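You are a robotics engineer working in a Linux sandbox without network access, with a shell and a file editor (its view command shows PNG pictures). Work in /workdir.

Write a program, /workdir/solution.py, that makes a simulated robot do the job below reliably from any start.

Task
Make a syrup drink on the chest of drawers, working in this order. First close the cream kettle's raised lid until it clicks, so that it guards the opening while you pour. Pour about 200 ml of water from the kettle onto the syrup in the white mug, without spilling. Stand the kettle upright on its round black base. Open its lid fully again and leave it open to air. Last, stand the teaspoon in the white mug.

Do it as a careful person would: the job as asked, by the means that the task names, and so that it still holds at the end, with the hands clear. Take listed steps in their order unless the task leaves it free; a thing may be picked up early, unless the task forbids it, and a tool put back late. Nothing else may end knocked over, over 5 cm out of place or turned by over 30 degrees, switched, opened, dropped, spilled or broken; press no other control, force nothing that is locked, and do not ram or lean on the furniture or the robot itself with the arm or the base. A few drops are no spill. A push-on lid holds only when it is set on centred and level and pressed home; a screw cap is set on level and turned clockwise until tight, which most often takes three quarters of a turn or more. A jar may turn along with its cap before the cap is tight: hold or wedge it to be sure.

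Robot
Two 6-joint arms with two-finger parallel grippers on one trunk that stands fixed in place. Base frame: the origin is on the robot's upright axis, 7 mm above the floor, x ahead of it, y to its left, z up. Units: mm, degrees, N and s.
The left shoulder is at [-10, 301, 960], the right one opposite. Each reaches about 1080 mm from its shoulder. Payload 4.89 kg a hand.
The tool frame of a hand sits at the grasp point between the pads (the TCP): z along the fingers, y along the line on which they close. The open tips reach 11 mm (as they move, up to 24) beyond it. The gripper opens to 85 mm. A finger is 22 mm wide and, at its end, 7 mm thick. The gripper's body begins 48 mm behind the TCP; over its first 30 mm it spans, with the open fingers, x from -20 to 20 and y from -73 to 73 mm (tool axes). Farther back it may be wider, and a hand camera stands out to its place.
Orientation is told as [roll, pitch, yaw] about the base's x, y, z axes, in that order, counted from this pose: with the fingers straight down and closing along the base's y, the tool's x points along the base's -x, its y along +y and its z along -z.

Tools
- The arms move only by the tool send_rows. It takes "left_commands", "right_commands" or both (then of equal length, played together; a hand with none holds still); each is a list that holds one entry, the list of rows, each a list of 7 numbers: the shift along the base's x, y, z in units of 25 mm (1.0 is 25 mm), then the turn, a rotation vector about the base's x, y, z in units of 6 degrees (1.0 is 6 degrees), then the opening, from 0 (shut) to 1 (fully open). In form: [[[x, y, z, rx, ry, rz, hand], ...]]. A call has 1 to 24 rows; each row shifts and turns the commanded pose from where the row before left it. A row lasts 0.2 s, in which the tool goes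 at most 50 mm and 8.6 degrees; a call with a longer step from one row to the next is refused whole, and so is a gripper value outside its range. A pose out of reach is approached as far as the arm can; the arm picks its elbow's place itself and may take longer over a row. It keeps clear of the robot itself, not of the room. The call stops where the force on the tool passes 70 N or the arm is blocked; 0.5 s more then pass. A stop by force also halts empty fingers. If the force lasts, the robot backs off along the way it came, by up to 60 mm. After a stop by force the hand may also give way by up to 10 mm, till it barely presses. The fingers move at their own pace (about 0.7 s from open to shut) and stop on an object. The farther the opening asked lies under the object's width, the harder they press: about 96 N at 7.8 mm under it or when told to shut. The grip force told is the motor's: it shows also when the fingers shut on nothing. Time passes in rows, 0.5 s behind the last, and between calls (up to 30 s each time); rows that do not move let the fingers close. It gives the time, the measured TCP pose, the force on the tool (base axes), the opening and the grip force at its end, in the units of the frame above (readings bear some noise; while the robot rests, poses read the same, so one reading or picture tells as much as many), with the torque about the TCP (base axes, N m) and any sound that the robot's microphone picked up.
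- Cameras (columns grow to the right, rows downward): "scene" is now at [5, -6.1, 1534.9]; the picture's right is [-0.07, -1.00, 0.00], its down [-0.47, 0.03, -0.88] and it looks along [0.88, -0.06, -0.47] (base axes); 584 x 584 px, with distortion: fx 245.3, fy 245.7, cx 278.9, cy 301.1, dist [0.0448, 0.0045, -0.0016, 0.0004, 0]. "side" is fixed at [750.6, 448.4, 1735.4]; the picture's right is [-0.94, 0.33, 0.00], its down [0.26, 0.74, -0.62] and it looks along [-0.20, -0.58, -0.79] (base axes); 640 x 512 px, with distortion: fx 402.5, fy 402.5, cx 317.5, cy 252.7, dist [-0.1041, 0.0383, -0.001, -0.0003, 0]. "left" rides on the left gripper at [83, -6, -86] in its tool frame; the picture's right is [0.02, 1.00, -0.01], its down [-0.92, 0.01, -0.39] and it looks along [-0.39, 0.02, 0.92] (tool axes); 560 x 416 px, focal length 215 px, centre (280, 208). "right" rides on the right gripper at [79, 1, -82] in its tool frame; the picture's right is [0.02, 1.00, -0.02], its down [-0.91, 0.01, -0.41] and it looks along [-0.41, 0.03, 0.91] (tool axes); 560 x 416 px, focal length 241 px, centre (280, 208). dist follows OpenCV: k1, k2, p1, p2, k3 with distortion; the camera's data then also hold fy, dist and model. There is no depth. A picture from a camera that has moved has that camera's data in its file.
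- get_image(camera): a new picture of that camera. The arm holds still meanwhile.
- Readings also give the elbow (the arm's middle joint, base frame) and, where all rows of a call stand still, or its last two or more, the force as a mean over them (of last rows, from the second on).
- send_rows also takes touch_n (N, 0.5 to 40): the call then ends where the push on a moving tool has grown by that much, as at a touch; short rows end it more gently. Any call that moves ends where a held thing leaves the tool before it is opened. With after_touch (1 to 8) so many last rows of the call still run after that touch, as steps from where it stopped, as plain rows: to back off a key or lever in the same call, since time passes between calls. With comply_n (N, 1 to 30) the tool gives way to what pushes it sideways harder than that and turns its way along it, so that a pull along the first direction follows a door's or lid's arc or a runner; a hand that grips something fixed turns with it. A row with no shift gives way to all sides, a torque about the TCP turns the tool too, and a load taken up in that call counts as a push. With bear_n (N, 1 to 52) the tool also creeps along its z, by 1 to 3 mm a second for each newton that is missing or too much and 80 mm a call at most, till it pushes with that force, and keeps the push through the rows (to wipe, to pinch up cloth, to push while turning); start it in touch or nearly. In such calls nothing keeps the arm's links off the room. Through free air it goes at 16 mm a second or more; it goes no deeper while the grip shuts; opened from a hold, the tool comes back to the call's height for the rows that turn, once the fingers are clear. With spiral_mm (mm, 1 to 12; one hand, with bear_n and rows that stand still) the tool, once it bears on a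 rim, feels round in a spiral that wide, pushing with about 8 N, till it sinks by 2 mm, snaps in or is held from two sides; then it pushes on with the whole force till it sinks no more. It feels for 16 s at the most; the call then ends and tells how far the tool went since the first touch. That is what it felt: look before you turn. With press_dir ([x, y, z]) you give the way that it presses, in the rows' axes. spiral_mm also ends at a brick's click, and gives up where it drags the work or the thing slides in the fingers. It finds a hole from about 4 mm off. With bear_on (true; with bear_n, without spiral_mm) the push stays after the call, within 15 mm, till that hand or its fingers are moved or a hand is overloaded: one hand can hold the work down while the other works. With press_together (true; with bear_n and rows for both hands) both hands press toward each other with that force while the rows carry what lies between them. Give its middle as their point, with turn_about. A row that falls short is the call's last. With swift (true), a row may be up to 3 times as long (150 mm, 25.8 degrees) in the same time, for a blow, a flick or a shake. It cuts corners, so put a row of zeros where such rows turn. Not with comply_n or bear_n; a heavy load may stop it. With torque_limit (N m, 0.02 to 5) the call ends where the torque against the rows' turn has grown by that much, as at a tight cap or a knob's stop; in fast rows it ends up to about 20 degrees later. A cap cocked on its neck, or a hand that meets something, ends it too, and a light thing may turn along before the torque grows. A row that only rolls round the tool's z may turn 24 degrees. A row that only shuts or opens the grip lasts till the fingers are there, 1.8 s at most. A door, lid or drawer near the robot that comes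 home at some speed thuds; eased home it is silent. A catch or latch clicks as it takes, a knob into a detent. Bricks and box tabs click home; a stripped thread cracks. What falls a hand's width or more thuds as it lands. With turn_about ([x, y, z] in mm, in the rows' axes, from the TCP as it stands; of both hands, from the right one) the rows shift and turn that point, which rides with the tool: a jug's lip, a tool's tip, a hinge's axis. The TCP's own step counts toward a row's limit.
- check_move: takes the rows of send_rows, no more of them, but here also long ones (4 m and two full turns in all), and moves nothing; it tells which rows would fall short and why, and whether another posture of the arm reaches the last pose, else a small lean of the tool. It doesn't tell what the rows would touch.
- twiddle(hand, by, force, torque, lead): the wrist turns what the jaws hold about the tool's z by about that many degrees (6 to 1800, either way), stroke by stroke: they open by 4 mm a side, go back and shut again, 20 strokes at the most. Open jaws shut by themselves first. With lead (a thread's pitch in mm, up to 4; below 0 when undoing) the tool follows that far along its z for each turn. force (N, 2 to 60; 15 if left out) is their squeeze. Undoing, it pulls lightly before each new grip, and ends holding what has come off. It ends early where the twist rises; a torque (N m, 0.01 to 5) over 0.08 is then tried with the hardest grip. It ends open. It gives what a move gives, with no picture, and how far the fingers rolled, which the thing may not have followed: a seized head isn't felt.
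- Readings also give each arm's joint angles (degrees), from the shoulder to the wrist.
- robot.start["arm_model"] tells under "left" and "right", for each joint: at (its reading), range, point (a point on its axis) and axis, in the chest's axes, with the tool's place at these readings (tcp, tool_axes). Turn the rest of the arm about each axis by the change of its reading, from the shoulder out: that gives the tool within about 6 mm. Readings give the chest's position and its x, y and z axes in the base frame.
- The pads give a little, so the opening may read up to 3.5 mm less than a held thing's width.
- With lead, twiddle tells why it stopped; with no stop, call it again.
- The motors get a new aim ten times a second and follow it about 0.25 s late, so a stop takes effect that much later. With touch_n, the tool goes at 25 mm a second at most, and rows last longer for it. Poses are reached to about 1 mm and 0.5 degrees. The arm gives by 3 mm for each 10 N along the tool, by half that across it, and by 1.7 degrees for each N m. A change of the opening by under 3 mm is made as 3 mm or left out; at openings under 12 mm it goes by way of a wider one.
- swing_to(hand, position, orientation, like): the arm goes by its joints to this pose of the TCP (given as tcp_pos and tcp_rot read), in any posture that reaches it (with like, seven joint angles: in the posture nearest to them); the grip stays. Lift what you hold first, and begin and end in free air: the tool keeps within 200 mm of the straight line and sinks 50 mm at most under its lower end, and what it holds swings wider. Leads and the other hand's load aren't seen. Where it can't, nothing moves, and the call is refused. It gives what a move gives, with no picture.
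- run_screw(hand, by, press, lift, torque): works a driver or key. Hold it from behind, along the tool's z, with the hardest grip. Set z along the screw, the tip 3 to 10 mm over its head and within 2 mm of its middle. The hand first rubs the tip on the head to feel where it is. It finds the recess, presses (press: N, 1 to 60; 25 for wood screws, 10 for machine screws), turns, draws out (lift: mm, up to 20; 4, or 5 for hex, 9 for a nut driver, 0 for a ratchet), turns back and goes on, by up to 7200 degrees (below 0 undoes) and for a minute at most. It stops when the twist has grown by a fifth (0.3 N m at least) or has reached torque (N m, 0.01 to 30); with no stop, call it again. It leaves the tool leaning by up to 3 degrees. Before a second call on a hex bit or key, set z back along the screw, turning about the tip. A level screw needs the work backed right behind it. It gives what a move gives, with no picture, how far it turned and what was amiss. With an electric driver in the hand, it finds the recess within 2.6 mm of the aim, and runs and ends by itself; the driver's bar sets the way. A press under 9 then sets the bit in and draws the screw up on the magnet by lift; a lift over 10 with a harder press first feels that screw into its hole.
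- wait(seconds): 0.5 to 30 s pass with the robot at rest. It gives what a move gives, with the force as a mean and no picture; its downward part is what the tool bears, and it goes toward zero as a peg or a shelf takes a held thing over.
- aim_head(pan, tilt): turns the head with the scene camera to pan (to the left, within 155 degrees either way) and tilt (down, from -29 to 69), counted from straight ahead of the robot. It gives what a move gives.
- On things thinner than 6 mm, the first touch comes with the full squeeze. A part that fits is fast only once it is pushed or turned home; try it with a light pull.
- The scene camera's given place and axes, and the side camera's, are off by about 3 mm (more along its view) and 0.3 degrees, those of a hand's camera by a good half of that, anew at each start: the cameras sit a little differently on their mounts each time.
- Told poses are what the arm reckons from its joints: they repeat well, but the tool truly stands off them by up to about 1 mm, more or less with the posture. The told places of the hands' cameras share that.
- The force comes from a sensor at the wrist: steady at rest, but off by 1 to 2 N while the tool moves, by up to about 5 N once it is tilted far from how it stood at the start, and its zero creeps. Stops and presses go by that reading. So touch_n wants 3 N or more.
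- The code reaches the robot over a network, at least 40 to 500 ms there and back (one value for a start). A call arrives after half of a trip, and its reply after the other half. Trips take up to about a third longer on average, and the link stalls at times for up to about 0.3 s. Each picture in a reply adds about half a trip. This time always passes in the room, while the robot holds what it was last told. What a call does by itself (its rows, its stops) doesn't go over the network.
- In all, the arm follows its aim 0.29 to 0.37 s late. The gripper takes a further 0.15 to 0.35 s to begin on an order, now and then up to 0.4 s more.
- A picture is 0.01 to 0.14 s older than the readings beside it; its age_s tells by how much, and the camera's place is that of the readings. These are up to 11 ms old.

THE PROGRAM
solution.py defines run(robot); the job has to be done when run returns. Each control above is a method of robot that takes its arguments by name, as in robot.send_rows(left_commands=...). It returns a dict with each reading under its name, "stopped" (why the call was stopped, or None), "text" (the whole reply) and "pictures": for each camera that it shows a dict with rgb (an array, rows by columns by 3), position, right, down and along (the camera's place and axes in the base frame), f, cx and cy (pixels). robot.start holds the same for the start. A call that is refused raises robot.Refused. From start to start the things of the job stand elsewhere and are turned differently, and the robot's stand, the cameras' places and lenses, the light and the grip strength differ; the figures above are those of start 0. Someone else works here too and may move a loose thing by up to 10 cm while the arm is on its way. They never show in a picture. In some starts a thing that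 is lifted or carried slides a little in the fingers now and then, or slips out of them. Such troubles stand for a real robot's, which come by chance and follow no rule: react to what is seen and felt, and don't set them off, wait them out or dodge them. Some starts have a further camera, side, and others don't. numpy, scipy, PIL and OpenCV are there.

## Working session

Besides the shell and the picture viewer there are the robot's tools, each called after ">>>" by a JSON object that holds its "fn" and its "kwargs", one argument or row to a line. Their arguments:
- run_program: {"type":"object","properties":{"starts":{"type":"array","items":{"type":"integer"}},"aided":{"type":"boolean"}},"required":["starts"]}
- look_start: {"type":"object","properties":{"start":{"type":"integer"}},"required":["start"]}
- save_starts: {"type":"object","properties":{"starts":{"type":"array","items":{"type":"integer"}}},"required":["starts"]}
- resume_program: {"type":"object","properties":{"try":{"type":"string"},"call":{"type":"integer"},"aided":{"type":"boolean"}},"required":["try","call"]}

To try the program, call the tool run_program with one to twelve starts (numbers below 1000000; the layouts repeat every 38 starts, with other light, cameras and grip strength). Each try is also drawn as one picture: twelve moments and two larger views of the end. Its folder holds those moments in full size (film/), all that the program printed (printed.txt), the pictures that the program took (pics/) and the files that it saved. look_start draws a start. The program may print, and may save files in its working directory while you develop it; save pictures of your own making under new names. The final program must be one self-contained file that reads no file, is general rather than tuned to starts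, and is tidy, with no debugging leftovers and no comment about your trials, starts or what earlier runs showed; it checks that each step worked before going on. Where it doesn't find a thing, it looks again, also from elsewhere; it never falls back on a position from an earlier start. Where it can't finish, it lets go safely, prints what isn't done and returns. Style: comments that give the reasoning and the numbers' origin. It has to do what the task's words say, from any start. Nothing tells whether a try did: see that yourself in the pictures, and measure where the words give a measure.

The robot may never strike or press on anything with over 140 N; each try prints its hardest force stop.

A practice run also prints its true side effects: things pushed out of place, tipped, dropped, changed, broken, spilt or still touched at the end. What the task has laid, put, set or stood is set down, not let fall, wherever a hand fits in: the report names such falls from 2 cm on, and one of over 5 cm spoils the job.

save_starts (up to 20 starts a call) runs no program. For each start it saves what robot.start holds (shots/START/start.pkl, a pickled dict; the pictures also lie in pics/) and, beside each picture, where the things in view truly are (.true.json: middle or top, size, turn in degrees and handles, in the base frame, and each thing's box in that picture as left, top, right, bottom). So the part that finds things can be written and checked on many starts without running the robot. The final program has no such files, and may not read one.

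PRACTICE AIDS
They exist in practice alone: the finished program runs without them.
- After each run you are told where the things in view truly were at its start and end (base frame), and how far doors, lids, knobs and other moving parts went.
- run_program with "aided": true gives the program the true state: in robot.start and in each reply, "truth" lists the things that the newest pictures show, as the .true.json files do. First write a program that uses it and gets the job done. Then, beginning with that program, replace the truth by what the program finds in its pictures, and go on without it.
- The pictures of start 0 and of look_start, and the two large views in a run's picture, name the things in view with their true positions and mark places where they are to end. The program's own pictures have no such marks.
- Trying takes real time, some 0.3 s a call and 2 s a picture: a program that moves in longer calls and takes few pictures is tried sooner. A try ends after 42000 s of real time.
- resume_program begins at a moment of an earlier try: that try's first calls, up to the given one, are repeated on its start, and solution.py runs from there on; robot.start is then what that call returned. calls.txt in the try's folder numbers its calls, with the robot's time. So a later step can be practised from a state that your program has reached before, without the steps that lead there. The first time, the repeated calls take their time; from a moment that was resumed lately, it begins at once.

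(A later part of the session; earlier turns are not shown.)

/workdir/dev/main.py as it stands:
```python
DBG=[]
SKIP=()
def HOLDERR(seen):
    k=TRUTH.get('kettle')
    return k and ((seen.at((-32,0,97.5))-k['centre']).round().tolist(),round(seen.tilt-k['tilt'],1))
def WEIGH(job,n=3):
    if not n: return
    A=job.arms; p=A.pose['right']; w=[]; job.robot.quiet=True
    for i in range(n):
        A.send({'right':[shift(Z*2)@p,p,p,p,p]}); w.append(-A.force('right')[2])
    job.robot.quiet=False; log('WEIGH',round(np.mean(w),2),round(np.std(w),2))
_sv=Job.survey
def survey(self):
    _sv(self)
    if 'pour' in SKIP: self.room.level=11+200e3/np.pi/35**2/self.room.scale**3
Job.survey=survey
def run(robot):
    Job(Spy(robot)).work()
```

>>> {"fn": "run_program", "kwargs": {
  "starts": [116,121,122,124,125,127,128,129,135,136,137,139],
  "aided": true
}}

```text
start 116: the program ran to its end; ended at 451 s after 336 calls; force stops 0; side effects: none; picture: runs/014_start116/film.png
truly, at the start (base frame, mm): kettle lid middle [742.0, -316.0, 1060.0], turned to 82.0 degrees (shut 0.0, open 82.0); kettle middle [744.0, -295.0, 905.0], turned -96.0 degrees; mug middle [747.0, -40.0, 839.0], turned -76.0 degrees; kettle base middle [747.0, -264.0, 804.0], turned -96.0 degrees; teaspoon middle [825.0, 253.0, 800.0], turned -68.0 degrees
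truly, at the end (base frame, mm): kettle lid middle [742.0, -310.0, 1061.0], turned to 81.9 degrees (shut 0.0, open 82.0); kettle middle [749.0, -283.0, 907.0], turned -99.0 degrees; mug middle [747.0, -40.0, 839.0], turned -76.0 degrees; kettle base middle [746.0, -263.0, 804.0], turned -96.0 degrees; teaspoon middle [751.0, -26.0, 856.0], turned 154.0 degrees
truly, parts that move: kettle lid turns from 0 (shut) to 82 (open) degrees: 82 at the start, -0 to 82 on the way, 81.9 at the end; kettle switch turns from 0 (shut) to 14 (open) degrees: 0 at the start, 0 to 0 on the way, 0 at the end; top chest drawer slides from 0 (shut) to 337 (open) mm: 0 at the start, 0 to 0 on the way, 0 at the end; second chest drawer slides from 0 (shut) to 337 (open) mm: 0 at the start, 0 to 0 on the way, 0 at the end
Trouble: the lid did not click.
Trouble: the lid did not click.
Trouble: the lid did not click.
Trouble: the lid is not fully open.

start 121: the program ran to its end; ended at 268 s after 188 calls; force stops 0; side effects: none; picture: runs/014_start121/film.png
truly, at the start (base frame, mm): kettle lid middle [788.0, -179.0, 1048.0], turned to 82.0 degrees (shut 0.0, open 82.0); kettle middle [787.0, -157.0, 893.0], turned -88.0 degrees; mug middle [795.0, 92.0, 827.0], turned 122.0 degrees; kettle base middle [786.0, -127.0, 792.0], turned -88.0 degrees; teaspoon middle [626.0, 375.0, 788.0], turned -54.0 degrees; kettle switch middle [693.0, -184.0, 818.0], turned to 0.0 degrees (shut 0.0, open 14.0)
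truly, at the end (base frame, mm): kettle lid middle [787.0, -178.0, 1048.0], turned to 81.9 degrees (shut 0.0, open 82.0); kettle middle [786.0, -157.0, 893.0], turned -88.0 degrees; mug middle [795.0, 92.0, 827.0], turned 122.0 degrees; kettle base middle [786.0, -127.0, 792.0], turned -88.0 degrees; teaspoon middle [813.0, 78.0, 844.0], turned 177.0 degrees
truly, parts that move: kettle lid turns from 0 (shut) to 82 (open) degrees: 82 at the start, -0 to 82 on the way, 81.9 at the end; kettle switch turns from 0 (shut) to 14 (open) degrees: 0 at the start, 0 to 0 on the way, 0 at the end; top chest drawer slides from 0 (shut) to 336 (open) mm: 0 at the start, 0 to 0 on the way, 0 at the end

start 122: the program ran to its end; ended at 374 s after 247 calls; force stops 0; side effects: none; picture: runs/014_start122/film.png
truly, at the start (base frame, mm): kettle lid middle [766.0, -264.0, 1089.0], turned to 82.0 degrees (shut 0.0, open 82.0); kettle middle [765.0, -241.0, 927.0], turned -88.0 degrees; mug middle [814.0, 1.0, 859.0], turned -6.0 degrees; kettle base middle [764.0, -209.0, 822.0], turned -88.0 degrees; teaspoon middle [641.0, 361.0, 818.0], turned 0.0 degrees
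truly, at the end (base frame, mm): kettle lid middle [765.0, -262.0, 1089.0], turned to 81.9 degrees (shut 0.0, open 82.0); kettle middle [764.0, -240.0, 927.0], turned -88.0 degrees; mug middle [814.0, 1.0, 859.0], turned -6.0 degrees; kettle base middle [764.0, -209.0, 822.0], turned -88.0 degrees; teaspoon middle [802.0, 9.0, 876.0], turned -149.0 degrees
truly, parts that move: kettle lid turns from 0 (shut) to 82 (open) degrees: 82 at the start, -0 to 82 on the way, 81.9 at the end; kettle switch turns from 0 (shut) to 14 (open) degrees: 0 at the start, 0 to 0 on the way, 0 at the end; top chest drawer slides from 0 (shut) to 351 (open) mm: 0 at the start, 0 to 0 on the way, 0 at the end
Trouble: the spoon does not stand in the mug.
Trouble: the spoon was moved.
Trouble: the spoon was moved.
Trouble: the spoon was moved.
Trouble: the spoon was moved.
Not done: stand the spoon in the mug (it failed 5 times).

start 124: the program ran to its end; ended at 281 s after 175 calls; force stops 0; side effects: none; picture: runs/014_start124/film.png
truly, at the start (base frame, mm): kettle lid middle [746.0, -224.0, 1110.0], turned to 82.0 degrees (shut 0.0, open 82.0); kettle middle [745.0, -202.0, 947.0], turned -87.0 degrees; mug middle [672.0, 7.0, 879.0], turned 123.0 degrees; kettle base middle [743.0, -170.0, 842.0], turned -87.0 degrees; teaspoon middle [695.0, 385.0, 838.0], turned 0.0 degrees
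truly, at the end (base frame, mm): kettle lid middle [745.0, -172.0, 1054.0], turned to 2.8 degrees (shut 0.0, open 82.0); kettle middle [745.0, -201.0, 947.0], turned -87.0 degrees; mug middle [672.0, 7.0, 879.0], turned 123.0 degrees; kettle base middle [743.0, -169.0, 842.0], turned -87.0 degrees; teaspoon middle [695.0, 385.0, 838.0], turned 0.0 degrees
truly, parts that move: kettle lid turns from 0 (shut) to 82 (open) degrees: 82 at the start, 1.9 to 82 on the way, 2.8 at the end; kettle switch turns from 0 (shut) to 14 (open) degrees: 0 at the start, 0 to 0 on the way, 0 at the end; top chest drawer slides from 0 (shut) to 352 (open) mm: 0 at the start, 0 to 0 on the way, 0 at the end
Trouble: the lid did not click.
Trouble: the lid did not click.
Trouble: the lid did not click.
Trouble: the lid did not click.
Trouble: the lid did not click.
Not done: close the lid, pour the water, stand the kettle on its base, open the lid, stand the spoon in the mug (it failed 5 times).

start 125: the program ran to its end; ended at 311 s after 204 calls; force stops 0; side effects: none; picture: runs/014_start125/film.png
truly, at the start (base frame, mm): kettle lid middle [798.0, -199.0, 1089.0], turned to 82.0 degrees (shut 0.0, open 82.0); kettle middle [795.0, -177.0, 928.0], turned -85.0 degrees; mug middle [778.0, 199.0, 861.0], turned -88.0 degrees; kettle base middle [792.0, -145.0, 824.0], turned -85.0 degrees; teaspoon middle [763.0, 352.0, 820.0], turned 173.0 degrees
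truly, at the end (base frame, mm): kettle lid middle [796.0, -199.0, 1089.0], turned to 81.9 degrees (shut 0.0, open 82.0); kettle middle [793.0, -177.0, 928.0], turned -84.0 degrees; mug middle [778.0, 199.0, 861.0], turned -88.0 degrees; kettle base middle [792.0, -145.0, 824.0], turned -85.0 degrees; teaspoon middle [774.0, 209.0, 878.0], turned 62.0 degrees
truly, parts that move: kettle lid turns from 0 (shut) to 82 (open) degrees: 82 at the start, -0 to 82 on the way, 81.9 at the end; kettle switch turns from 0 (shut) to 14 (open) degrees: 0 at the start, 0 to 0 on the way, 0 at the end; top chest drawer slides from 0 (shut) to 348 (open) mm: 0 at the start, 0 to 0 on the way, 0 at the end; second chest drawer slides from 0 (shut) to 348 (open) mm: 0 at the start, 0 to 0 on the way, 0 at the end

start 127: the program ran to its end; ended at 327 s after 213 calls; force stops 0; side effects: none; picture: runs/014_start127/film.png
truly, at the start (base frame, mm): kettle lid middle [721.0, -333.0, 1072.0], turned to 82.0 degrees (shut 0.0, open 82.0); kettle middle [722.0, -311.0, 914.0], turned -94.0 degrees; mug middle [695.0, -99.0, 847.0], turned -127.0 degrees; kettle base middle [724.0, -280.0, 811.0], turned -94.0 degrees; teaspoon middle [756.0, 160.0, 807.0], turned 102.0 degrees; kettle switch middle [624.0, -329.0, 838.0], turned to 0.0 degrees (shut 0.0, open 14.0)
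truly, at the end (base frame, mm): kettle lid middle [721.0, -336.0, 1072.0], turned to 81.8 degrees (shut 0.0, open 82.0); kettle middle [722.0, -315.0, 914.0], turned -94.0 degrees; mug middle [695.0, -99.0, 847.0], turned -127.0 degrees; kettle base middle [724.0, -280.0, 811.0], turned -94.0 degrees; teaspoon middle [714.0, -85.0, 864.0], turned -180.0 degrees
truly, parts that move: kettle lid turns from 0 (shut) to 82 (open) degrees: 82 at the start, -0 to 82 on the way, 81.8 at the end; kettle switch turns from 0 (shut) to 14 (open) degrees: 0 at the start, 0 to 0 on the way, 0 at the end; top chest drawer slides from 0 (shut) to 343 (open) mm: 0 at the start, 0 to 0 on the way, 0 at the end; second chest drawer slides from 0 (shut) to 343 (open) mm: 0 at the start, 0 to 0 on the way, 0 at the end

start 128: the program ran to its end; ended at 253 s after 175 calls; force stops 0; side effects: none; picture: runs/014_start128/film.png
truly, at the start (base frame, mm): kettle lid middle [792.0, -190.0, 1055.0], turned to 82.0 degrees (shut 0.0, open 82.0); kettle middle [791.0, -169.0, 901.0], turned -88.0 degrees; mug middle [743.0, 47.0, 836.0], turned -23.0 degrees; kettle base middle [789.0, -138.0, 800.0], turned -88.0 degrees; teaspoon middle [787.0, 323.0, 796.0], turned -121.0 degrees
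truly, at the end (base frame, mm): kettle lid middle [790.0, -140.0, 999.0], turned to -0.0 degrees (shut 0.0, open 82.0); kettle middle [790.0, -167.0, 901.0], turned -88.0 degrees; mug middle [743.0, 47.0, 836.0], turned -23.0 degrees; kettle base middle [789.0, -137.0, 800.0], turned -88.0 degrees; teaspoon middle [787.0, 323.0, 796.0], turned -121.0 degrees
truly, parts that move: kettle lid turns from 0 (shut) to 82 (open) degrees: 82 at the start, -0 to 82 on the way, -0 at the end; kettle switch turns from 0 (shut) to 14 (open) degrees: 0 at the start, 0 to 0 on the way, 0 at the end; top chest drawer slides from 0 (shut) to 336 (open) mm: 0 at the start, 0 to 0 on the way, 0 at the end
Trouble: the lid did not click.
Trouble: the lid did not click.
Trouble: the lid did not click.
Trouble: the lid did not click.
Trouble: the lid did not click.
Not done: close the lid, pour the water, stand the kettle on its base, open the lid, stand the spoon in the mug (it failed 5 times).

start 129: the program ran to its end; ended at 283 s after 175 calls; force stops 0; side effects: none; picture: runs/014_start129/film.png
truly, at the start (base frame, mm): kettle lid middle [759.0, -300.0, 1070.0], turned to 82.0 degrees (shut 0.0, open 82.0); kettle middle [759.0, -278.0, 912.0], turned -92.0 degrees; mug middle [737.0, -22.0, 845.0], turned 148.0 degrees; kettle base middle [760.0, -247.0, 809.0], turned -92.0 degrees; teaspoon middle [648.0, 291.0, 805.0], turned 5.0 degrees
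truly, at the end (base frame, mm): kettle lid middle [760.0, -250.0, 1016.0], turned to 2.9 degrees (shut 0.0, open 82.0); kettle middle [759.0, -278.0, 912.0], turned -91.0 degrees; mug middle [737.0, -22.0, 845.0], turned 148.0 degrees; kettle base middle [760.0, -247.0, 809.0], turned -92.0 degrees; teaspoon middle [648.0, 291.0, 805.0], turned 5.0 degrees
truly, parts that move: kettle lid turns from 0 (shut) to 82 (open) degrees: 82 at the start, 1.9 to 82 on the way, 2.9 at the end; kettle switch turns from 0 (shut) to 14 (open) degrees: 0 at the start, 0 to 0 on the way, 0 at the end; top chest drawer slides from 0 (shut) to 343 (open) mm: 0 at the start, 0 to 0 on the way, 0 at the end
Trouble: the lid did not click.
Trouble: the lid did not click.
Trouble: the lid did not click.
Trouble: the lid did not click.
Trouble: the lid did not click.
Not done: close the lid, pour the water, stand the kettle on its base, open the lid, stand the spoon in the mug (it failed 5 times).

start 135: the program ran to its end; ended at 267 s after 193 calls; force stops 0; side effects: none; picture: runs/014_start135/film.png
truly, at the start (base frame, mm): kettle lid middle [742.0, -221.0, 1063.0], turned to 82.0 degrees (shut 0.0, open 82.0); kettle middle [741.0, -199.0, 905.0], turned -89.0 degrees; mug middle [627.0, 45.0, 839.0], turned -66.0 degrees; kettle base middle [740.0, -168.0, 803.0], turned -89.0 degrees; teaspoon middle [784.0, 344.0, 798.0], turned -78.0 degrees
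truly, at the end (base frame, mm): kettle lid middle [742.0, -220.0, 1063.0], turned to 81.9 degrees (shut 0.0, open 82.0); kettle middle [741.0, -198.0, 905.0], turned -89.0 degrees; mug middle [627.0, 45.0, 839.0], turned -66.0 degrees; kettle base middle [740.0, -168.0, 803.0], turned -89.0 degrees; teaspoon middle [627.0, 59.0, 855.0], turned 162.0 degrees
truly, parts that move: kettle lid turns from 0 (shut) to 82 (open) degrees: 82 at the start, -0 to 82 on the way, 81.9 at the end; kettle switch turns from 0 (shut) to 14 (open) degrees: 0 at the start, 0 to 0 on the way, 0 at the end; top chest drawer slides from 0 (shut) to 343 (open) mm: 0 at the start, 0 to 0 on the way, 0 at the end; second chest drawer slides from 0 (shut) to 343 (open) mm: 0 at the start, 0 to 0 on the way, 0 at the end

start 136: the program ran to its end; ended at 285 s after 187 calls; force stops 0; side effects: none; picture: runs/014_start136/film.png
truly, at the start (base frame, mm): kettle lid middle [796.0, -228.0, 1089.0], turned to 82.0 degrees (shut 0.0, open 82.0); kettle middle [795.0, -206.0, 927.0], turned -88.0 degrees; mug middle [828.0, 62.0, 860.0], turned -88.0 degrees; kettle base middle [794.0, -174.0, 823.0], turned -88.0 degrees; teaspoon middle [807.0, 358.0, 818.0], turned -56.0 degrees
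truly, at the end (base frame, mm): kettle lid middle [794.0, -182.0, 1033.0], turned to 2.9 degrees (shut 0.0, open 82.0); kettle middle [800.0, -210.0, 928.0], turned -77.0 degrees; mug middle [828.0, 62.0, 860.0], turned -88.0 degrees; kettle base middle [793.0, -174.0, 823.0], turned -88.0 degrees; teaspoon middle [807.0, 358.0, 818.0], turned -56.0 degrees
truly, parts that move: kettle lid turns from 0 (shut) to 82 (open) degrees: 82 at the start, 2 to 82 on the way, 2.9 at the end; kettle switch turns from 0 (shut) to 14 (open) degrees: 0 at the start, 0 to 0 on the way, 0 at the end; top chest drawer slides from 0 (shut) to 350 (open) mm: 0 at the start, 0 to 0 on the way, 0 at the end
Trouble: the lid did not click.
Trouble: the lid did not click.
Trouble: the lid did not click.
Trouble: the lid did not click.
Trouble: the lid did not click.
Not done: close the lid, pour the water, stand the kettle on its base, open the lid, stand the spoon in the mug (it failed 5 times).

start 137: the program ran to its end; ended at 265 s after 191 calls; force stops 0; side effects: none; picture: runs/014_start137/film.png
truly, at the start (base frame, mm): kettle lid middle [750.0, -261.0, 1049.0], turned to 82.0 degrees (shut 0.0, open 82.0); kettle middle [750.0, -240.0, 893.0], turned -91.0 degrees; mug middle [672.0, -3.0, 828.0], turned 15.0 degrees; kettle base middle [750.0, -209.0, 793.0], turned -91.0 degrees; teaspoon middle [699.0, 314.0, 789.0], turned 8.0 degrees; kettle switch middle [654.0, -261.0, 819.0], turned to 0.0 degrees (shut 0.0, open 14.0)
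truly, at the end (base frame, mm): kettle lid middle [752.0, -261.0, 1049.0], turned to 81.9 degrees (shut 0.0, open 82.0); kettle middle [752.0, -240.0, 893.0], turned -91.0 degrees; mug middle [672.0, -3.0, 828.0], turned 15.0 degrees; kettle base middle [749.0, -209.0, 793.0], turned -92.0 degrees; teaspoon middle [663.0, -5.0, 845.0], turned -166.0 degrees
truly, parts that move: kettle lid turns from 0 (shut) to 82 (open) degrees: 82 at the start, -0 to 82 on the way, 81.9 at the end; kettle switch turns from 0 (shut) to 14 (open) degrees: 0 at the start, 0 to 0 on the way, 0 at the end; top chest drawer slides from 0 (shut) to 336 (open) mm: 0 at the start, 0 to 0 on the way, 0 at the end; second chest drawer slides from 0 (shut) to 336 (open) mm: 0 at the start, 0 to 0 on the way, 0 at the end

start 139: the program ran to its end; ended at 274 s after 182 calls; force stops 0; side effects: none; picture: runs/014_start139/film.png
truly, at the start (base frame, mm): kettle lid middle [739.0, -237.0, 1063.0], turned to 82.0 degrees (shut 0.0, open 82.0); kettle middle [737.0, -215.0, 904.0], turned -87.0 degrees; mug middle [598.0, 7.0, 838.0], turned 24.0 degrees; kettle base middle [735.0, -183.0, 802.0], turned -87.0 degrees; teaspoon middle [654.0, 354.0, 797.0], turned 166.0 degrees; kettle switch middle [642.0, -244.0, 828.0], turned to 0.0 degrees (shut 0.0, open 14.0)
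truly, at the end (base frame, mm): kettle lid middle [736.0, -236.0, 1063.0], turned to 81.9 degrees (shut 0.0, open 82.0); kettle middle [734.0, -214.0, 904.0], turned -87.0 degrees; mug middle [598.0, 7.0, 838.0], turned 24.0 degrees; kettle base middle [735.0, -183.0, 802.0], turned -87.0 degrees; teaspoon middle [589.0, -5.0, 855.0], turned 149.0 degrees
truly, parts that move: kettle lid turns from 0 (shut) to 82 (open) degrees: 82 at the start, -0 to 82 on the way, 81.9 at the end; kettle switch turns from 0 (shut) to 14 (open) degrees: 0 at the start, 0 to 0 on the way, 0 at the end; top chest drawer slides from 0 (shut) to 343 (open) mm: 0 at the start, 0 to 0 on the way, 0 at the end; second chest drawer slides from 0 (shut) to 343 (open) mm: 0 at the start, 0 to 0 on the way, 0 at the end
```

```bash
cd /workdir && wc -l src/*.py dev/aid.py dev/main.py && cat src/g_job.py
```

```text
   84 src/a_geom.py
  163 src/b_arm.py
  189 src/c_view.py
  332 src/d_things.py
  121 src/e_room.py
  145 src/f_worker.py
  577 src/g_job.py
   32 dev/aid.py
   18 dev/main.py
 1661 total
# ---------------------------------------------------------------------------
# The job. The right hand works the lid and carries the kettle; the left hand
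# watches the mug, steadies the kettle and sets the spoon.
# ---------------------------------------------------------------------------

WATER = 200.0  # ml
ML_PER_DEGREE = 24.0  # about the most that the running kettle gives for more tilt, from its length and bore
POUR_TILTS = np.arange(40.0, 101, 5)  # filled to its top mark, it would run from about 50 degrees on
GRIP_POINT = np.array([-122.5, 0, 132])  # high on the handle's straight part
SAG_PER_MM = 2.1  # degrees that the handle turns between the 22 mm pads as it prises them apart
BALANCED = 57.0  # the tilt at which its weight hangs under the grip, so that it sags no more
KETTLE_OPENING, SPOON_OPENING = 50.0, 24.0
KNOB_STANDOFF, HANDLE_STANDOFF = 48.0, 85.0  # the fingers are clear of each when drawn back so far


class Job(Worker):
    def __init__(self, robot):
        super().__init__(robot)
        self.open_reading = None  # what the camera makes of the fully raised lid
        self.at_kettle = False  # whether the right fingers are round its knob or handle
        self.hold = None  # the held kettle's pose in the right tool's frame, without sag
        self.tight_gap = self.worst_sag = 0.0
        self.seat = None  # the kettle's pose on its base
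        self.syrup = None  # the level in the mug before pouring
        self.poured = 0.0
        self.pour_yaw = None
        self.spoon_grip = None  # the left tool's pose in the held spoon's frame

    # --- The lid -------------------------------------------------------------

    def knob_grip(self, angle):
        """The fingertips on the knob, from the robot's side. Dipping 35 degrees
        clears the lid, and keeps the wrist off the wall when the lid is up."""
        kettle = self.room.kettle
        shut = tool_pose(KNOB * kettle.scale, -90, 35, (4, 0, 14))
        return kettle.pose @ turn(-Y * angle, HINGE * kettle.scale) @ shut

    def swing_lid(self, angle, spin=25):
        self.move("right", [self.knob_grip(step) for step in np.linspace(self.room.lid, angle, 30)], spin=spin)
        self.room.set_lid(angle)

    def take(self, grip, distance, width):
        """Grips a part of the kettle, after a last look from `distance` short of it."""
        kettle = self.room.kettle
        self.travel("right", backed(grip, distance), KETTLE_OPENING)
        seen = kettle.fitted(self.look(*CAMERAS), upright(10, 5, 2))
        log('take', round(seen.match, 2), seen.at(GRIP_POINT) - kettle.at(GRIP_POINT))
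        if seen.match < 0.55 or np.linalg.norm(seen.at(GRIP_POINT) - kettle.at(GRIP_POINT)) > 7:
            raise Disturbed("the kettle was moved")
        self.at_kettle = True
        self.move("right", [grip], speed=60)
        if abs(self.arms.grip("right", 0) - width * kettle.scale) > 5:
            raise Disturbed("the fingers missed the kettle")
        # The shutting fingers pull the hand over to where the kettle truly is.
        pull = difference(grip, self.arms.measured("right"))[0] @ grip[:3, 1]
        kettle.pose = shift(pull * grip[:3, 1]) @ kettle.pose

    def leave_kettle(self, distance=KNOB_STANDOFF):
        self.arms.grip("right", KETTLE_OPENING - 3)
        self.hold, self.at_kettle = None, False
        self.back_off("right", distance)

    def read_lid(self):
        self.travel("right", backed(self.knob_grip(LID_OPEN), KNOB_STANDOFF), KETTLE_OPENING)
        angle = lid_angle(*self.look("right"), self.room.kettle)
        log('lid', angle, round(DBG[-1], 2))
        return angle

    def close_lid(self):
        reading = self.read_lid()
        if reading > LID_OPEN - 6:  # within the camera's error of the stop
            self.open_reading, reading = reading, LID_OPEN
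        self.room.set_lid(max(reading, 3.0))  # the lid rests on its catch at 3 degrees
        self.take(self.knob_grip(self.room.lid), KNOB_STANDOFF, KNOB_WIDTH)
        # On the catch, each degree asked for (1.3 mm at the knob) pushes about 3 N harder.
        for angle in np.arange(min(self.room.lid, 4), -12, -1.5):
            self.swing_lid(angle)
            if self.arms.heard("click"):
                self.room.set_lid(0.0)
                self.leave_kettle()  # without easing up first, which could pull the catch open
                return
        raise Disturbed("the lid did not click")

    def open_lid(self):
        if not self.room.kettle_raised():
            self.seat_kettle()
        self.take(self.knob_grip(self.room.lid), KNOB_STANDOFF, KNOB_WIDTH)
        if self.room.lid < 10:
            self.unlatch()
        self.swing_lid(LID_OPEN - 3)
        self.arms.send({"right": [self.knob_grip(LID_OPEN + more) for more in np.arange(-2.5, 4, 0.5)]}, touch_n=4)
        self.room.set_lid(LID_OPEN)
        self.leave_kettle()
        if self.read_lid() < (self.open_reading or LID_OPEN) - 4:
            raise Disturbed("the lid is not fully open")

    def unlatch(self):
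        """The catch may hold more than the kettle weighs, so the shut left
        fingers hold it down by the spout's rim while the knob is lifted."""
        kettle = self.room.kettle
        rests = [kettle.pose @ tool_pose(np.array([64, 18, RIM_HEIGHT]) * kettle.scale, yaw, dip, (11, 0, 16))
                 for dip in (28, 20, 38) for yaw in (180, 170, -170, 160, -160)]
        rest = max(rests, key=lambda pose: min(self.gap("left", pose, 0, ("kettle",)), 15))
        log('rests', [round(max(-99, self.gap("left", pose, 0, ("kettle",)))) for pose in rests])
        clear = shift(15 * Z) @ backed(rest, 50)
        self.travel("left", clear, 0)
        self.move("left", [shift(8 * Z) @ rest], speed=60)
        free = self.arms.force("left")[2]
        for depth in np.arange(0, 15, 2.0):
            self.move("left", [shift(-depth * Z) @ rest], speed=20)
            if self.arms.force("left")[2] - free > 8:
                break
        self.swing_lid(10, spin=3)
        self.move("left", [shift(8 * Z) @ rest, clear], speed=60)
        self.overlook()

    # --- Carrying the kettle -------------------------------------------------

    def handle_grip(self):
        """From the robot's side and nearly level, so that pouring is a roll of
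        the wrist. The handle leans by 3.4 degrees."""
        point = GRIP_POINT * self.room.scale
        return self.room.kettle.pose @ turn(3.4 * Y, point) @ tool_pose(point, -90, 12, (0, 0, 3))

    def sag(self):
        """The kettle's weight prises a weak grip open, and it hangs forward by this angle."""
        if self.room.kettle.moved(self.arms.pose["right"] @ self.hold).tilt > BALANCED:
            return 0.0
        return SAG_PER_MM * max(self.arms.gap("right") - self.tight_gap, 0)

    def nod(self, angle):
        return turn(angle * Y, GRIP_POINT * self.room.scale)

    def tool_for(self, pose):
        return pose @ np.linalg.inv(self.hold @ self.nod(self.sag()))

    def held_balls(self, pose):
        """The room that the kettle takes at this pose, however it may sag on the way."""
        kettle = self.room.kettle.moved(pose)
        nods = (-self.sag(), self.worst_sag - self.sag()) if kettle.tilt < BALANCED else (-self.sag(), 0)
        return np.vstack([kettle_balls(kettle.moved(pose @ self.nod(nod)), 0) for nod in set(np.round(nods))])

    def carry(self, poses, speed=90, spin=18):
        """Moves the held kettle through these poses of its own."""
        stopped = self.arms.move("right", [self.tool_for(pose) for pose in poses], speed, spin)
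        self.worst_sag = max(self.worst_sag, self.sag())
        self.room.kettle.pose = self.arms.pose["right"] @ self.hold @ self.nod(self.sag())
        if self.arms.gap("right") < HANDLE_RADIUS:
            self.hold = None
            raise Disturbed("the kettle slipped out of the hand")
        if stopped:
            raise Disturbed(f"the kettle was stopped: {stopped}")

    def see_hold(self, views):
        """Measures how the kettle now sits in the hand; tells whether it was seen.
        Between the pads it can only slide and swivel. Once it is balanced, its tilt
        is taken from the arm alone: a degree too much would be 20 ml."""
        kettle, tool = self.room.kettle, self.arms.pose["right"]
        freedom = (10, 2, 4, 5, 5, 4 * (kettle.tilt < BALANCED - 15), 0)
        slides = [np.eye(4), shift(12 * X)] + [turn(angle * axis) for axis in (X, Y) for angle in (-6, 6)]
        fits = [kettle.moved(tool @ slide @ np.linalg.inv(tool) @ kettle.pose).fitted(views, freedom, frame=tool)
                for slide in slides]
        fits[0].match += 0.03  # in doubt, it has not slid
        seen = best_match(fits, 0.5)
        if seen is None:
            log('hold not seen')
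            return False
        log('hold', round(seen.match, 2), seen.at(LIP) - kettle.at(LIP), HOLDERR(seen))
        kettle.pose = seen.pose
        self.hold = np.linalg.inv(self.arms.pose["right"]) @ seen.pose @ self.nod(-self.sag())
        return True

    def kettle_way(self, goal):
        """Poses that lead to the goal as low as the things in between allow."""
        middle = shift(100 * Z)
        poses = [between(self.room.kettle.pose @ middle, goal @ middle, share) @ shift(-100 * Z)
                 for share in np.linspace(0, 1, 21)]
        rises = [self.room.rise(self.held_balls(pose), 14) for pose in poses]
        rises = ndimage.uniform_filter1d(ndimage.maximum_filter1d(rises, 5), 3)
        return [shift(rise * Z) @ pose for rise, pose in zip(rises, poses)] + [goal]

    def lift_kettle(self):
        self.overlook()
        self.take(self.handle_grip(), HANDLE_STANDOFF, 2 * HANDLE_RADIUS)
        self.tight_gap = self.arms.gap("right")
        self.hold = np.linalg.inv(self.arms.pose["right"]) @ self.room.kettle.pose
        # The seat is measured just as the kettle will be on its return, so the cameras' errors cancel.
        self.see_hold(self.look(*CAMERAS))
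        start = self.room.kettle.pose
        if self.seat is None:
            self.seat = start if self.room.kettle_raised() else self.room.base.pose @ shift(FOOT_HEIGHT * self.room.scale * Z)
        for rise in (4, 8, 12, 16, 22, 28, 28, 28):  # short steps keep it level on the base's plug as it sags
            if self.room.kettle.place[2] < start[2, 3] + 26:
                self.carry([shift(rise * Z) @ start], speed=30)

    def carry_home(self):
        """Rights the kettle and holds it just over its base."""
        tilts = POUR_TILTS[POUR_TILTS < self.room.kettle.tilt - 3]
        if len(tilts):
            self.carry([self.pour_pose(self.pour_yaw, tilt) for tilt in tilts[::-1]])
        self.carry(self.kettle_way(shift(28 * Z) @ self.seat))

    def lower_kettle(self):
        self.carry([shift(12 * Z) @ self.seat], speed=30)
        for _ in range(3):  # the noise of the force may end a try early
            if self.room.kettle.place[2] > self.seat[2, 3] + 2:
                self.arms.feel("right", (self.seat[2, 3] - 7 - self.room.kettle.place[2]) * Z, 8, step=1.0)
                self.room.kettle.pose = self.arms.pose["right"] @ self.hold @ self.nod(self.sag())
        self.leave_kettle(HANDLE_STANDOFF)

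    def seat_kettle(self):
        room = self.room
        if self.hold is None:
            self.lift_kettle()
        self.carry_home()
        self.overlook()
        views = self.look(*CAMERAS)
        self.see_hold(views)
        base = search_base(room.behind(views, "kettle", "mug", "bottle"), room.base)
        log('base', *DBG[-1])
        if base is not None and np.linalg.norm(base.place - room.base.place) > 7:
            self.seat, room.base = shift(base.place - room.base.place) @ self.seat, base
            self.carry_home()
        for _ in range(4):
            self.carry([shift(18 * Z) @ self.seat], speed=40)
            self.see_hold(self.look(*CAMERAS))
            move, rotvec = difference(room.kettle.pose, shift(18 * Z) @ self.seat)
            if np.linalg.norm(move) < 2.5 and np.linalg.norm(rotvec) < 1.5:
                break
        self.lower_kettle()
        seen = room.kettle.fitted(self.look(*CAMERAS), (8, 8, 8, 4, 4, 4, 0))
        off = seen.place - self.seat[:3, 3]
        log('seat', round(seen.match, 2), *difference(self.seat, seen.pose))
        # A foot that has missed the plug stands 7 mm higher, or leans by 3 degrees.
        if seen.match < 0.55 or np.linalg.norm(off[:2]) > 8 or off[2] > 4 or seen.tilt > 2.5:
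            raise Disturbed("the kettle does not sit on its base")
        room.kettle.pose = shift(room.base.at(FOOT_HEIGHT * Z)) @ turn(Z * seen.yaw)

    # --- Pouring -------------------------------------------------------------

    def pour_pose(self, yaw, tilt):
        """The lip just over the rim, short of the middle: the stream runs on by itself."""
        lip = self.room.mug.at(MUG_HEIGHT * Z) + 6 * Z - 17 * heading(yaw)
        pose = shift(lip) @ turn(Z * yaw) @ turn(Y * tilt) @ shift(-LIP * self.room.scale)
        return shift(self.room.rise(self.held_balls(pose), 9) * Z) @ pose

    def plan_pour(self):
        """The spout's direction that lets the lip come lowest, with room for the arm."""
        natural = bearing(self.room.top[:3, 1])

        def merit(yaw):
            poses = [self.pour_pose(yaw, tilt) for tilt in POUR_TILTS]
            way = self.kettle_way(poses[0])
            gap = min(self.gap("right", pose @ np.linalg.inv(self.hold), 2 * HANDLE_RADIUS, ("kettle", "arm"))
                      for pose in way + poses)
            height = np.mean([self.room.kettle.moved(pose).at(LIP)[2] for pose in poses[6:]])
            return min(gap, 25) - height - 0.2 * abs(yaw - natural) if gap > 5 else -np.inf

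        best, yaw = max((merit(yaw), yaw) for yaw in natural + np.arange(-90, 71, 10))
        if best == -np.inf:
            raise Unfinished("the kettle cannot be brought to the mug")
        return yaw

    def watch_mug(self, kettle_poses):
        """Sets the left camera clear of the kettle's way, 30 degrees off the
        mug's axis: from there it sees the far wall down to the syrup."""
        room, rim = self.room, self.room.mug.at(MUG_HEIGHT * Z)
        arms = [self.body("right", pose @ np.linalg.inv(self.hold), 2 * HANDLE_RADIUS) for pose in kettle_poses]
        swept = np.vstack(arms + [self.held_balls(pose) for pose in kettle_poses])
        options = []
        for side, distance, yaw, (lean, dip) in itertools.product((55, 25, 85, -10, -50), (230, 270, 320),
                                                                  range(-120, 61, 30), ((30, 105), (15, 97), (15, 113))):
            sight = -unit(heading(self.pour_yaw + side) + np.sqrt(3) * Z)
            eye = rim - distance * sight
            pose = turn(lean * unit(np.cross(-Z, sight)), eye) @ tool_pose(eye, yaw, dip, HAND_CAMERA)
< truncated lines 287-298 >
...the mug")

    def read_level(self):
        """The level in the mug; None while a stream runs, for that washes the colour out."""
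        view, = self.room.behind(self.look("left"), "kettle")
        mug = self.room.mug.fitted([view], upright(6), (9, 6, 4, 2.5, 2))
        if mug.match < 0.5 or np.linalg.norm(mug.place - self.room.mug.place) > 7:
            log('mug', mug.match, mug.place - self.room.mug.place)
            raise Disturbed("the mug was moved")
        self.room.mug = mug
        level = liquid_level(view, mug)
        log('level', round(self.room.kettle.tilt, 1), level and round(level, 1), round(mug.match, 2), round(DBG[-1], 2))
        return level

    def measure_water(self):
        for _ in range(3):
            level = self.read_level()
            if level is not None:
                if self.syrup is None:
                    self.syrup = level
                self.room.level = level
                self.poured = (level - self.syrup) * np.pi * MUG_BORE**2 * self.room.scale**3 / 1000
                log('poured', round(self.poured))
                return
            self.arms.wait(0.5)
        raise Disturbed("the level in the mug cannot be seen")

    def tip(self, tilt, spin=6):
        tilts = np.linspace(self.room.kettle.tilt, tilt, 4)[1:]
        self.carry([self.pour_pose(self.pour_yaw, step) for step in tilts], spin=spin)

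    def let_run(self, amount):
        """Holds still for 3.5 s, or until this much will have run out. The wrist
        weighs to 2 ml at rest but only to 30 ml across a move. So it counts between
        readings, and adds one and a half intervals for tipping and tipping back."""
        start, weights = self.arms.reply["t"], []
        while self.arms.reply["t"] < start + 3.5:
            self.arms.wait(0.5)
            weights.append(-self.arms.force("right")[2] / 9.81e-3)
            lost = -np.diff(weights)
            if len(lost) and lost.sum() + 1.5 * (lost[0] + lost[-1]) > amount:
                break
        log('ran', round(amount), (weights[0] - np.array(weights)).round())

    def bring_kettle(self):
        if self.hold is None:
            self.lift_kettle()
        self.see_hold(self.look(*CAMERAS))
        self.pour_yaw = self.plan_pour()
        poses = [self.pour_pose(self.pour_yaw, tilt) for tilt in POUR_TILTS]
        self.watch_mug(self.kettle_way(poses[0])[::3] + poses[::2])
        self.measure_water()
        WEIGH(self)
        for share in (0.5, 1):  # with a look at the mug half way
            way = self.kettle_way(self.pour_pose(self.pour_yaw, POUR_TILTS[0]))
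            self.carry(way[:int(share * len(way))])
            self.read_level()
        if not self.see_hold(self.look(*CAMERAS)):
            raise Disturbed("the kettle is not seen in the hand")

    def pour(self):
        """Tilts until the water runs, then pours in portions. After each the
        kettle tips back a little, so that the stream stops and the level shows."""
        self.bring_kettle()
        tilt, portion = 45.0, None
        while self.poured < WATER - 10:
            before, missing = self.poured, WATER - self.poured
            if portion is None:  # it has not run yet
                step = min(5 if tilt < 64 else 3, 1 + missing / 50)
            else:  # the stream dies away so slowly that a quarter of the last portion is still to come
                step = np.clip((missing - portion / 4) / (ML_PER_DEGREE * self.room.scale**3), 0, 3.5)
                step = max(step, 1.0) if portion < 5 else step
            tilt += step
            if tilt > POUR_TILTS[-1]:
                raise Unfinished(f"the kettle is empty after {self.poured:.0f} ml")
            self.tip(tilt)
            if portion is None:
                level = self.read_level()
                if level is not None and level < self.room.level + 2:
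                    self.see_hold(self.look(*HANDS))
                    continue
            self.let_run(missing)
            self.tip(tilt - 6, spin=15)
            self.measure_water()
            self.see_hold(self.look(*HANDS))
            if portion is not None or self.poured > before + 8:
                portion = self.poured - before
        self.carry_home()
        self.measure_water()
        WEIGH(self)

    # --- The spoon -----------------------------------------------------------

    def spoon_stands(self, grip):
        """Ways to stand the spoon, taken at `grip`, on the mug's floor, the best
        first: merit, tool pose with the tip over the mug's middle, final pose."""
        room, stands = self.room, []
        tip = spoon_point(SPOON_HALF) * room.scale
        for yaw, slope in itertools.product(range(0, 360, 15), (62, 72, 84)):
            held = turn(Z * yaw) @ turn(Y * slope) @ shift(-tip) @ grip
            over = shift(room.mug.at(MUG_HEIGHT * Z) + 15 * Z) @ held
            final = shift(room.mug.at(6 * Z) + 50 * np.cos(np.radians(slope)) * heading(yaw)) @ held
            gap = min(self.gap("left", pose, SPOON_OPENING, ("spoon", "load")) for pose in (over, final, backed(final, 60)))
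            if gap > 4:
                joints = joints_for("left", final)
                spare = np.minimum(joints - JOINT_RANGE[:, 0], JOINT_RANGE[:, 1] - joints).min()
                arm = self.gap("left", final, SPOON_OPENING, ("spoon", "load", "mug"))
                stands.append((min(gap, 10) + min(arm, 35) / 2 + min(spare, 30) / 5 - abs(slope - 72) / 5, over, final))
        return sorted(stands, key=lambda stand: -stand[0])

    def grip_gap(self, pose):
        return min(self.gap("left", backed(pose, distance), SPOON_OPENING, ("spoon", "top", "load"))
                   for distance in (0, 30, 60, 90))

    def spoon_grips(self, spoon_pose, alongs, cants=(0,)):
        """Tool poses in the spoon's frame, with their merits, the best first. The
        fingers' lowest corner meets the top at one of `alongs`. They lean along
        the spoon as far as its neighbours make them."""
        grips = []
        for along, lean, cant, flip in itertools.product(alongs, range(-34, 51, 12), cants, (180, 0)):
            corner = (11 * np.sign(lean), 0, 24)
            grip = turn(X * cant) @ tool_pose(along * self.room.scale * X, 0, 90 - lean, corner) @ turn(Z * flip)
            gap = self.grip_gap(spoon_pose @ grip)
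            if gap > -3:
                grips.append((min(gap, 20) - abs(lean - 14) / 10 - abs(cant) / 2, grip))
        return sorted(grips, key=lambda option: -option[0])

    def plan_spoon_grip(self, spoon_pose):
        """A grip far enough up the handle for the fingers to end above the drink, or None."""
        options = []
        for merit, grip in self.spoon_grips(spoon_pose, (-36,)):
            if merit > 4 and len(options) < 5:
                options += [(merit + stand[0] / 2, grip) for stand in self.spoon_stands(grip)[:1]]
        return max(options, key=lambda option: option[0])[1] if options else None

    def fingers_down(self, pose):
        """Finds the top with the left fingertips, by feel, near this pose."""
        self.move("left", [shift(7 * Z) @ pose], speed=50)
        for _ in range(3):  # the noise of the force may end a try early
            above = self.arms.pose["left"][2, 3] - pose[2, 3]
            if above > 3:
                self.arms.feel("left", -(above + 8) * Z, 5, step=1.0)
        self.move("left", [shift(0.6 * Z) @ self.arms.measured("left")])  # the tips go that much further as they shut

    def pick_spoon(self):
        room = self.room
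        self.scan(lambda seen: room.update(seen) and room.find_spoon(seen))
        if room.spoon is None:
            raise Unfinished("the spoon was not found")
        grip = self.plan_spoon_grip(room.spoon.pose)
        if grip is None:
            # Any grip will do to fetch it out. Only the neck lies high enough for canted fingers.
            grips = self.spoon_grips(room.spoon.pose, (-16, -36)) + self.spoon_grips(room.spoon.pose, (2,), (0, -12, 12))
            if not grips:
                raise Unfinished("there is no room to take the spoon")
            grip = max(grips, key=lambda option: option[0])[1]
        log('grip', grip[:3, 3], grip[:3, 2].round(2).tolist(), round(grip[1, 1]), round(self.grip_gap(room.spoon.pose @ grip)))
        self.travel("left", backed(room.spoon.pose @ grip, 90), SPOON_OPENING + 10)
        for distance in (90, 40):
            self.move("left", [backed(room.spoon.pose @ grip, distance)], speed=80)
            seen = room.spoon.fitted(self.look("left"), upright(4, 3, 1), (8, 6, 4, 2.5, 2))
            log('spoon', round(seen.match, 2), *difference(room.spoon.pose, seen.pose))
            if seen.match < 0.5 or np.linalg.norm(seen.place - room.spoon.place) > 8:
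                raise Disturbed("the spoon was moved")
            room.spoon = seen
        self.arms.opening["left"] = SPOON_OPENING
        self.fingers_down(room.spoon.pose @ grip)
        self.arms.grip("left", 0)
        middles = apply(np.linalg.inv(grip), spoon_point(np.linspace(-60, 56, 6)) * room.scale)
        self.load["left"], self.spoon_grip, room.spoon = np.c_[middles, np.full(6, 14)], grip, None
        self.move("left", [shift(10 * Z) @ backed(self.arms.pose["left"], 25)], speed=50)
        if not self.holds_spoon():
            raise Disturbed("the fingers missed the spoon")

    def holds_spoon(self):
        if not 1.5 < self.arms.gap("left") < 13:  # the handle is 5 to 10 mm wide
            self.load["left"], self.spoon_grip = np.zeros((0, 4)), None
        return self.spoon_grip is not None

    def release_spoon(self):
        self.arms.grip("left", SPOON_OPENING)
        self.load["left"], self.spoon_grip = np.zeros((0, 4)), None
        self.back_off("left", 60)

    def lay_spoon(self):
        """Lays the held spoon where there is most room, turned so that it is easy to take."""
        room = self.room
        places = apply(room.top, grid(np.arange(-140, 141, 20), np.arange(-100, 321, 20), 0).reshape(-1, 3) * room.scale)
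        free = np.array([room.gap(np.r_[place, 0][None], ("top",)) for place in places])
        for place, yaw in itertools.product(places[peaks(places, free, 6, 60)], sorted(range(-180, 180, 30), key=abs)):
            pose = shift(place) @ turn(Z * yaw) @ self.spoon_grip
            if (self.grip_gap(pose) > 15 and self.plan_spoon_grip(shift(place) @ turn(Z * yaw)) is not None
                    and self.route("left", shift(40 * Z) @ pose)):
                log('lay', place, yaw)
                self.travel("left", shift(40 * Z) @ pose)
                self.fingers_down(pose)
                return self.release_spoon()
        raise Unfinished("there is no free place for the spoon")

    def mug_in_place(self):
        mug = self.room.mug.fitted(self.room.behind(self.look(*CAMERAS), "kettle"), upright(6), (9, 6, 4, 2.5, 2))
        log('mug', round(mug.match, 2), mug.place - self.room.mug.place)
        return mug.match > 0.5 and np.linalg.norm(mug.place - self.room.mug.place) < 7

    def stand_spoon(self):
        self.travel("right", PARKED["right"], FULL_OPENING)
        for _ in range(3):
            if not self.holds_spoon():
                self.pick_spoon()
            stand = next((stand for stand in self.spoon_stands(self.spoon_grip)[:6] if self.route("left", stand[1])), None)
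            if stand is not None:
                break
            self.lay_spoon()
        else:
            raise Unfinished("the spoon cannot be brought to the mug")
        _, over, final = stand
        self.travel("left", over)
        if not self.mug_in_place():
            raise Disturbed("the mug was moved")
        self.arms.feel("left", final[:3, 3] + 12 * Z - over[:3, 3], 6, step=5.0)
        above = self.arms.pose["left"][2, 3] - final[2, 3]
        if above > 25 or not self.holds_spoon() or not self.mug_in_place():
            self.move("left", [over], speed=60)
            raise Disturbed("the spoon missed the mug")
        self.arms.feel("left", -(above + 3) * Z, 3, step=1.0)
        self.release_spoon()
        for height, ahead in ((330, 0), (400, -60)):
            self.hover("left", tool_pose(self.room.mug.place + (ahead, 0, height)))
            view, = self.look("left")
            if spoon_in_mug(view, self.room.mug.fitted([view], upright(6))):
                log('in mug', DBG[-1])
                return
        raise Disturbed("the spoon does not stand in the mug")

    # --- Order and trouble -----------------------------------------------------

    def recover(self, step):
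        """Frees the hands as far as needed and looks at the things anew."""
        room = self.room
        if self.hold is not None:
            self.carry_home()
        if self.hold is not None or self.holds_spoon():
            self.scan(room.update)
        elif step != self.stand_spoon:
            self.let_go()
            room.kettle, _ = self.find_kettle()
            if step != self.seat_kettle and room.kettle_raised():  # the base has gone along with it
                room.base.pose, self.seat = room.kettle.pose @ shift(-FOOT_HEIGHT * room.scale * Z), None
            reading = self.read_lid()
            room.set_lid(reading and min(reading + LID_OPEN - (self.open_reading or LID_OPEN), LID_OPEN))

    def let_go(self):
        """Sets down what is held and takes the hands off it."""
        if self.hold is not None:
            self.carry_home()
            self.lower_kettle()
        elif self.at_kettle:
            self.leave_kettle()
        if self.holds_spoon():
            self.lay_spoon()

    def clear_hands(self):
        self.let_go()
        for hand in HANDS:
            self.travel(hand, PARKED[hand], FULL_OPENING)

    def insist(self, step, tries=5):
        for attempt in range(tries):
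            try:
                if attempt and self.room is not None and step != self.clear_hands:
                    self.recover(step)
                log('==', step.__name__); self.robot.tag = step.__name__[:5]
                return step()
            except Disturbed as trouble:
                print(f"Trouble: {trouble}.")
        raise Unfinished(f"it failed {tries} times")

    def work(self):
        steps = [(self.survey, "find the things"), (self.close_lid, "close the lid"), (self.pour, "pour the water"),
                 (self.seat_kettle, "stand the kettle on its base"), (self.open_lid, "open the lid"),
                 (self.stand_spoon, "stand the spoon in the mug")]
        steps = [s for s in steps if s[0].__name__ not in SKIP]
        for remaining in (steps, [(self.clear_hands, "take the hands clear")]):
            try:
                while remaining:
                    self.insist(remaining[0][0])
                    remaining.pop(0)
            except (Unfinished, self.robot.Refused) as trouble:
                print(f"Not done: {', '.join(name for _, name in remaining)} ({trouble}).")
```

```bash
cd /workdir && grep -h poured runs/014*/log.txt | head -80; for d in runs/014*; do echo $d; grep poured $d/log.txt | tail -1; cat $d/printed.txt | tail -3; done
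```

```text
poured 0
poured 43
poured 125
poured 198
poured 190
poured 0
poured 7
poured 75
poured 157
poured 192
poured 181
poured 0
poured 8
poured 92
poured 190
poured 206
poured 199
poured 0
poured 45
poured 133
poured 199
poured 194
poured 0
poured 38
poured 116
poured 182
poured 195
poured 190
poured 0
poured 36
poured 108
poured 190
poured 200
poured 194
poured 0
poured 44
poured 127
poured 187
poured 195
poured 192
poured 0
poured 47
poured 130
poured 201
poured 190
runs/014_start116
poured 190
Trouble: the lid did not click.
Trouble: the lid did not click.
Trouble: the lid is not fully open.
runs/014_start121
poured 181
runs/014_start122
poured 199
Trouble: the spoon was moved.
Trouble: the spoon was moved.
Not done: stand the spoon in the mug (it failed 5 times).
runs/014_start124
Trouble: the lid did not click.
Trouble: the lid did not click.
Not done: close the lid, pour the water, stand the kettle on its base, open the lid, stand the spoon in the mug (it failed 5 times).
runs/014_start125
poured 194
runs/014_start127
poured 190
runs/014_start128
Trouble: the lid did not click.
Trouble: the lid did not click.
Not done: close the lid, pour the water, stand the kettle on its base, open the lid, stand the spoon in the mug (it failed 5 times).
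runs/014_start129
Trouble: the lid did not click.
Trouble: the lid did not click.
Not done: close the lid, pour the water, stand the kettle on its base, open the lid, stand the spoon in the mug (it failed 5 times).
runs/014_start135
poured 194
runs/014_start136
Trouble: the lid did not click.
Trouble: the lid did not click.
Not done: close the lid, pour the water, stand the kettle on its base, open the lid, stand the spoon in the mug (it failed 5 times).
runs/014_start137
poured 192
runs/014_start139
poured 190
```

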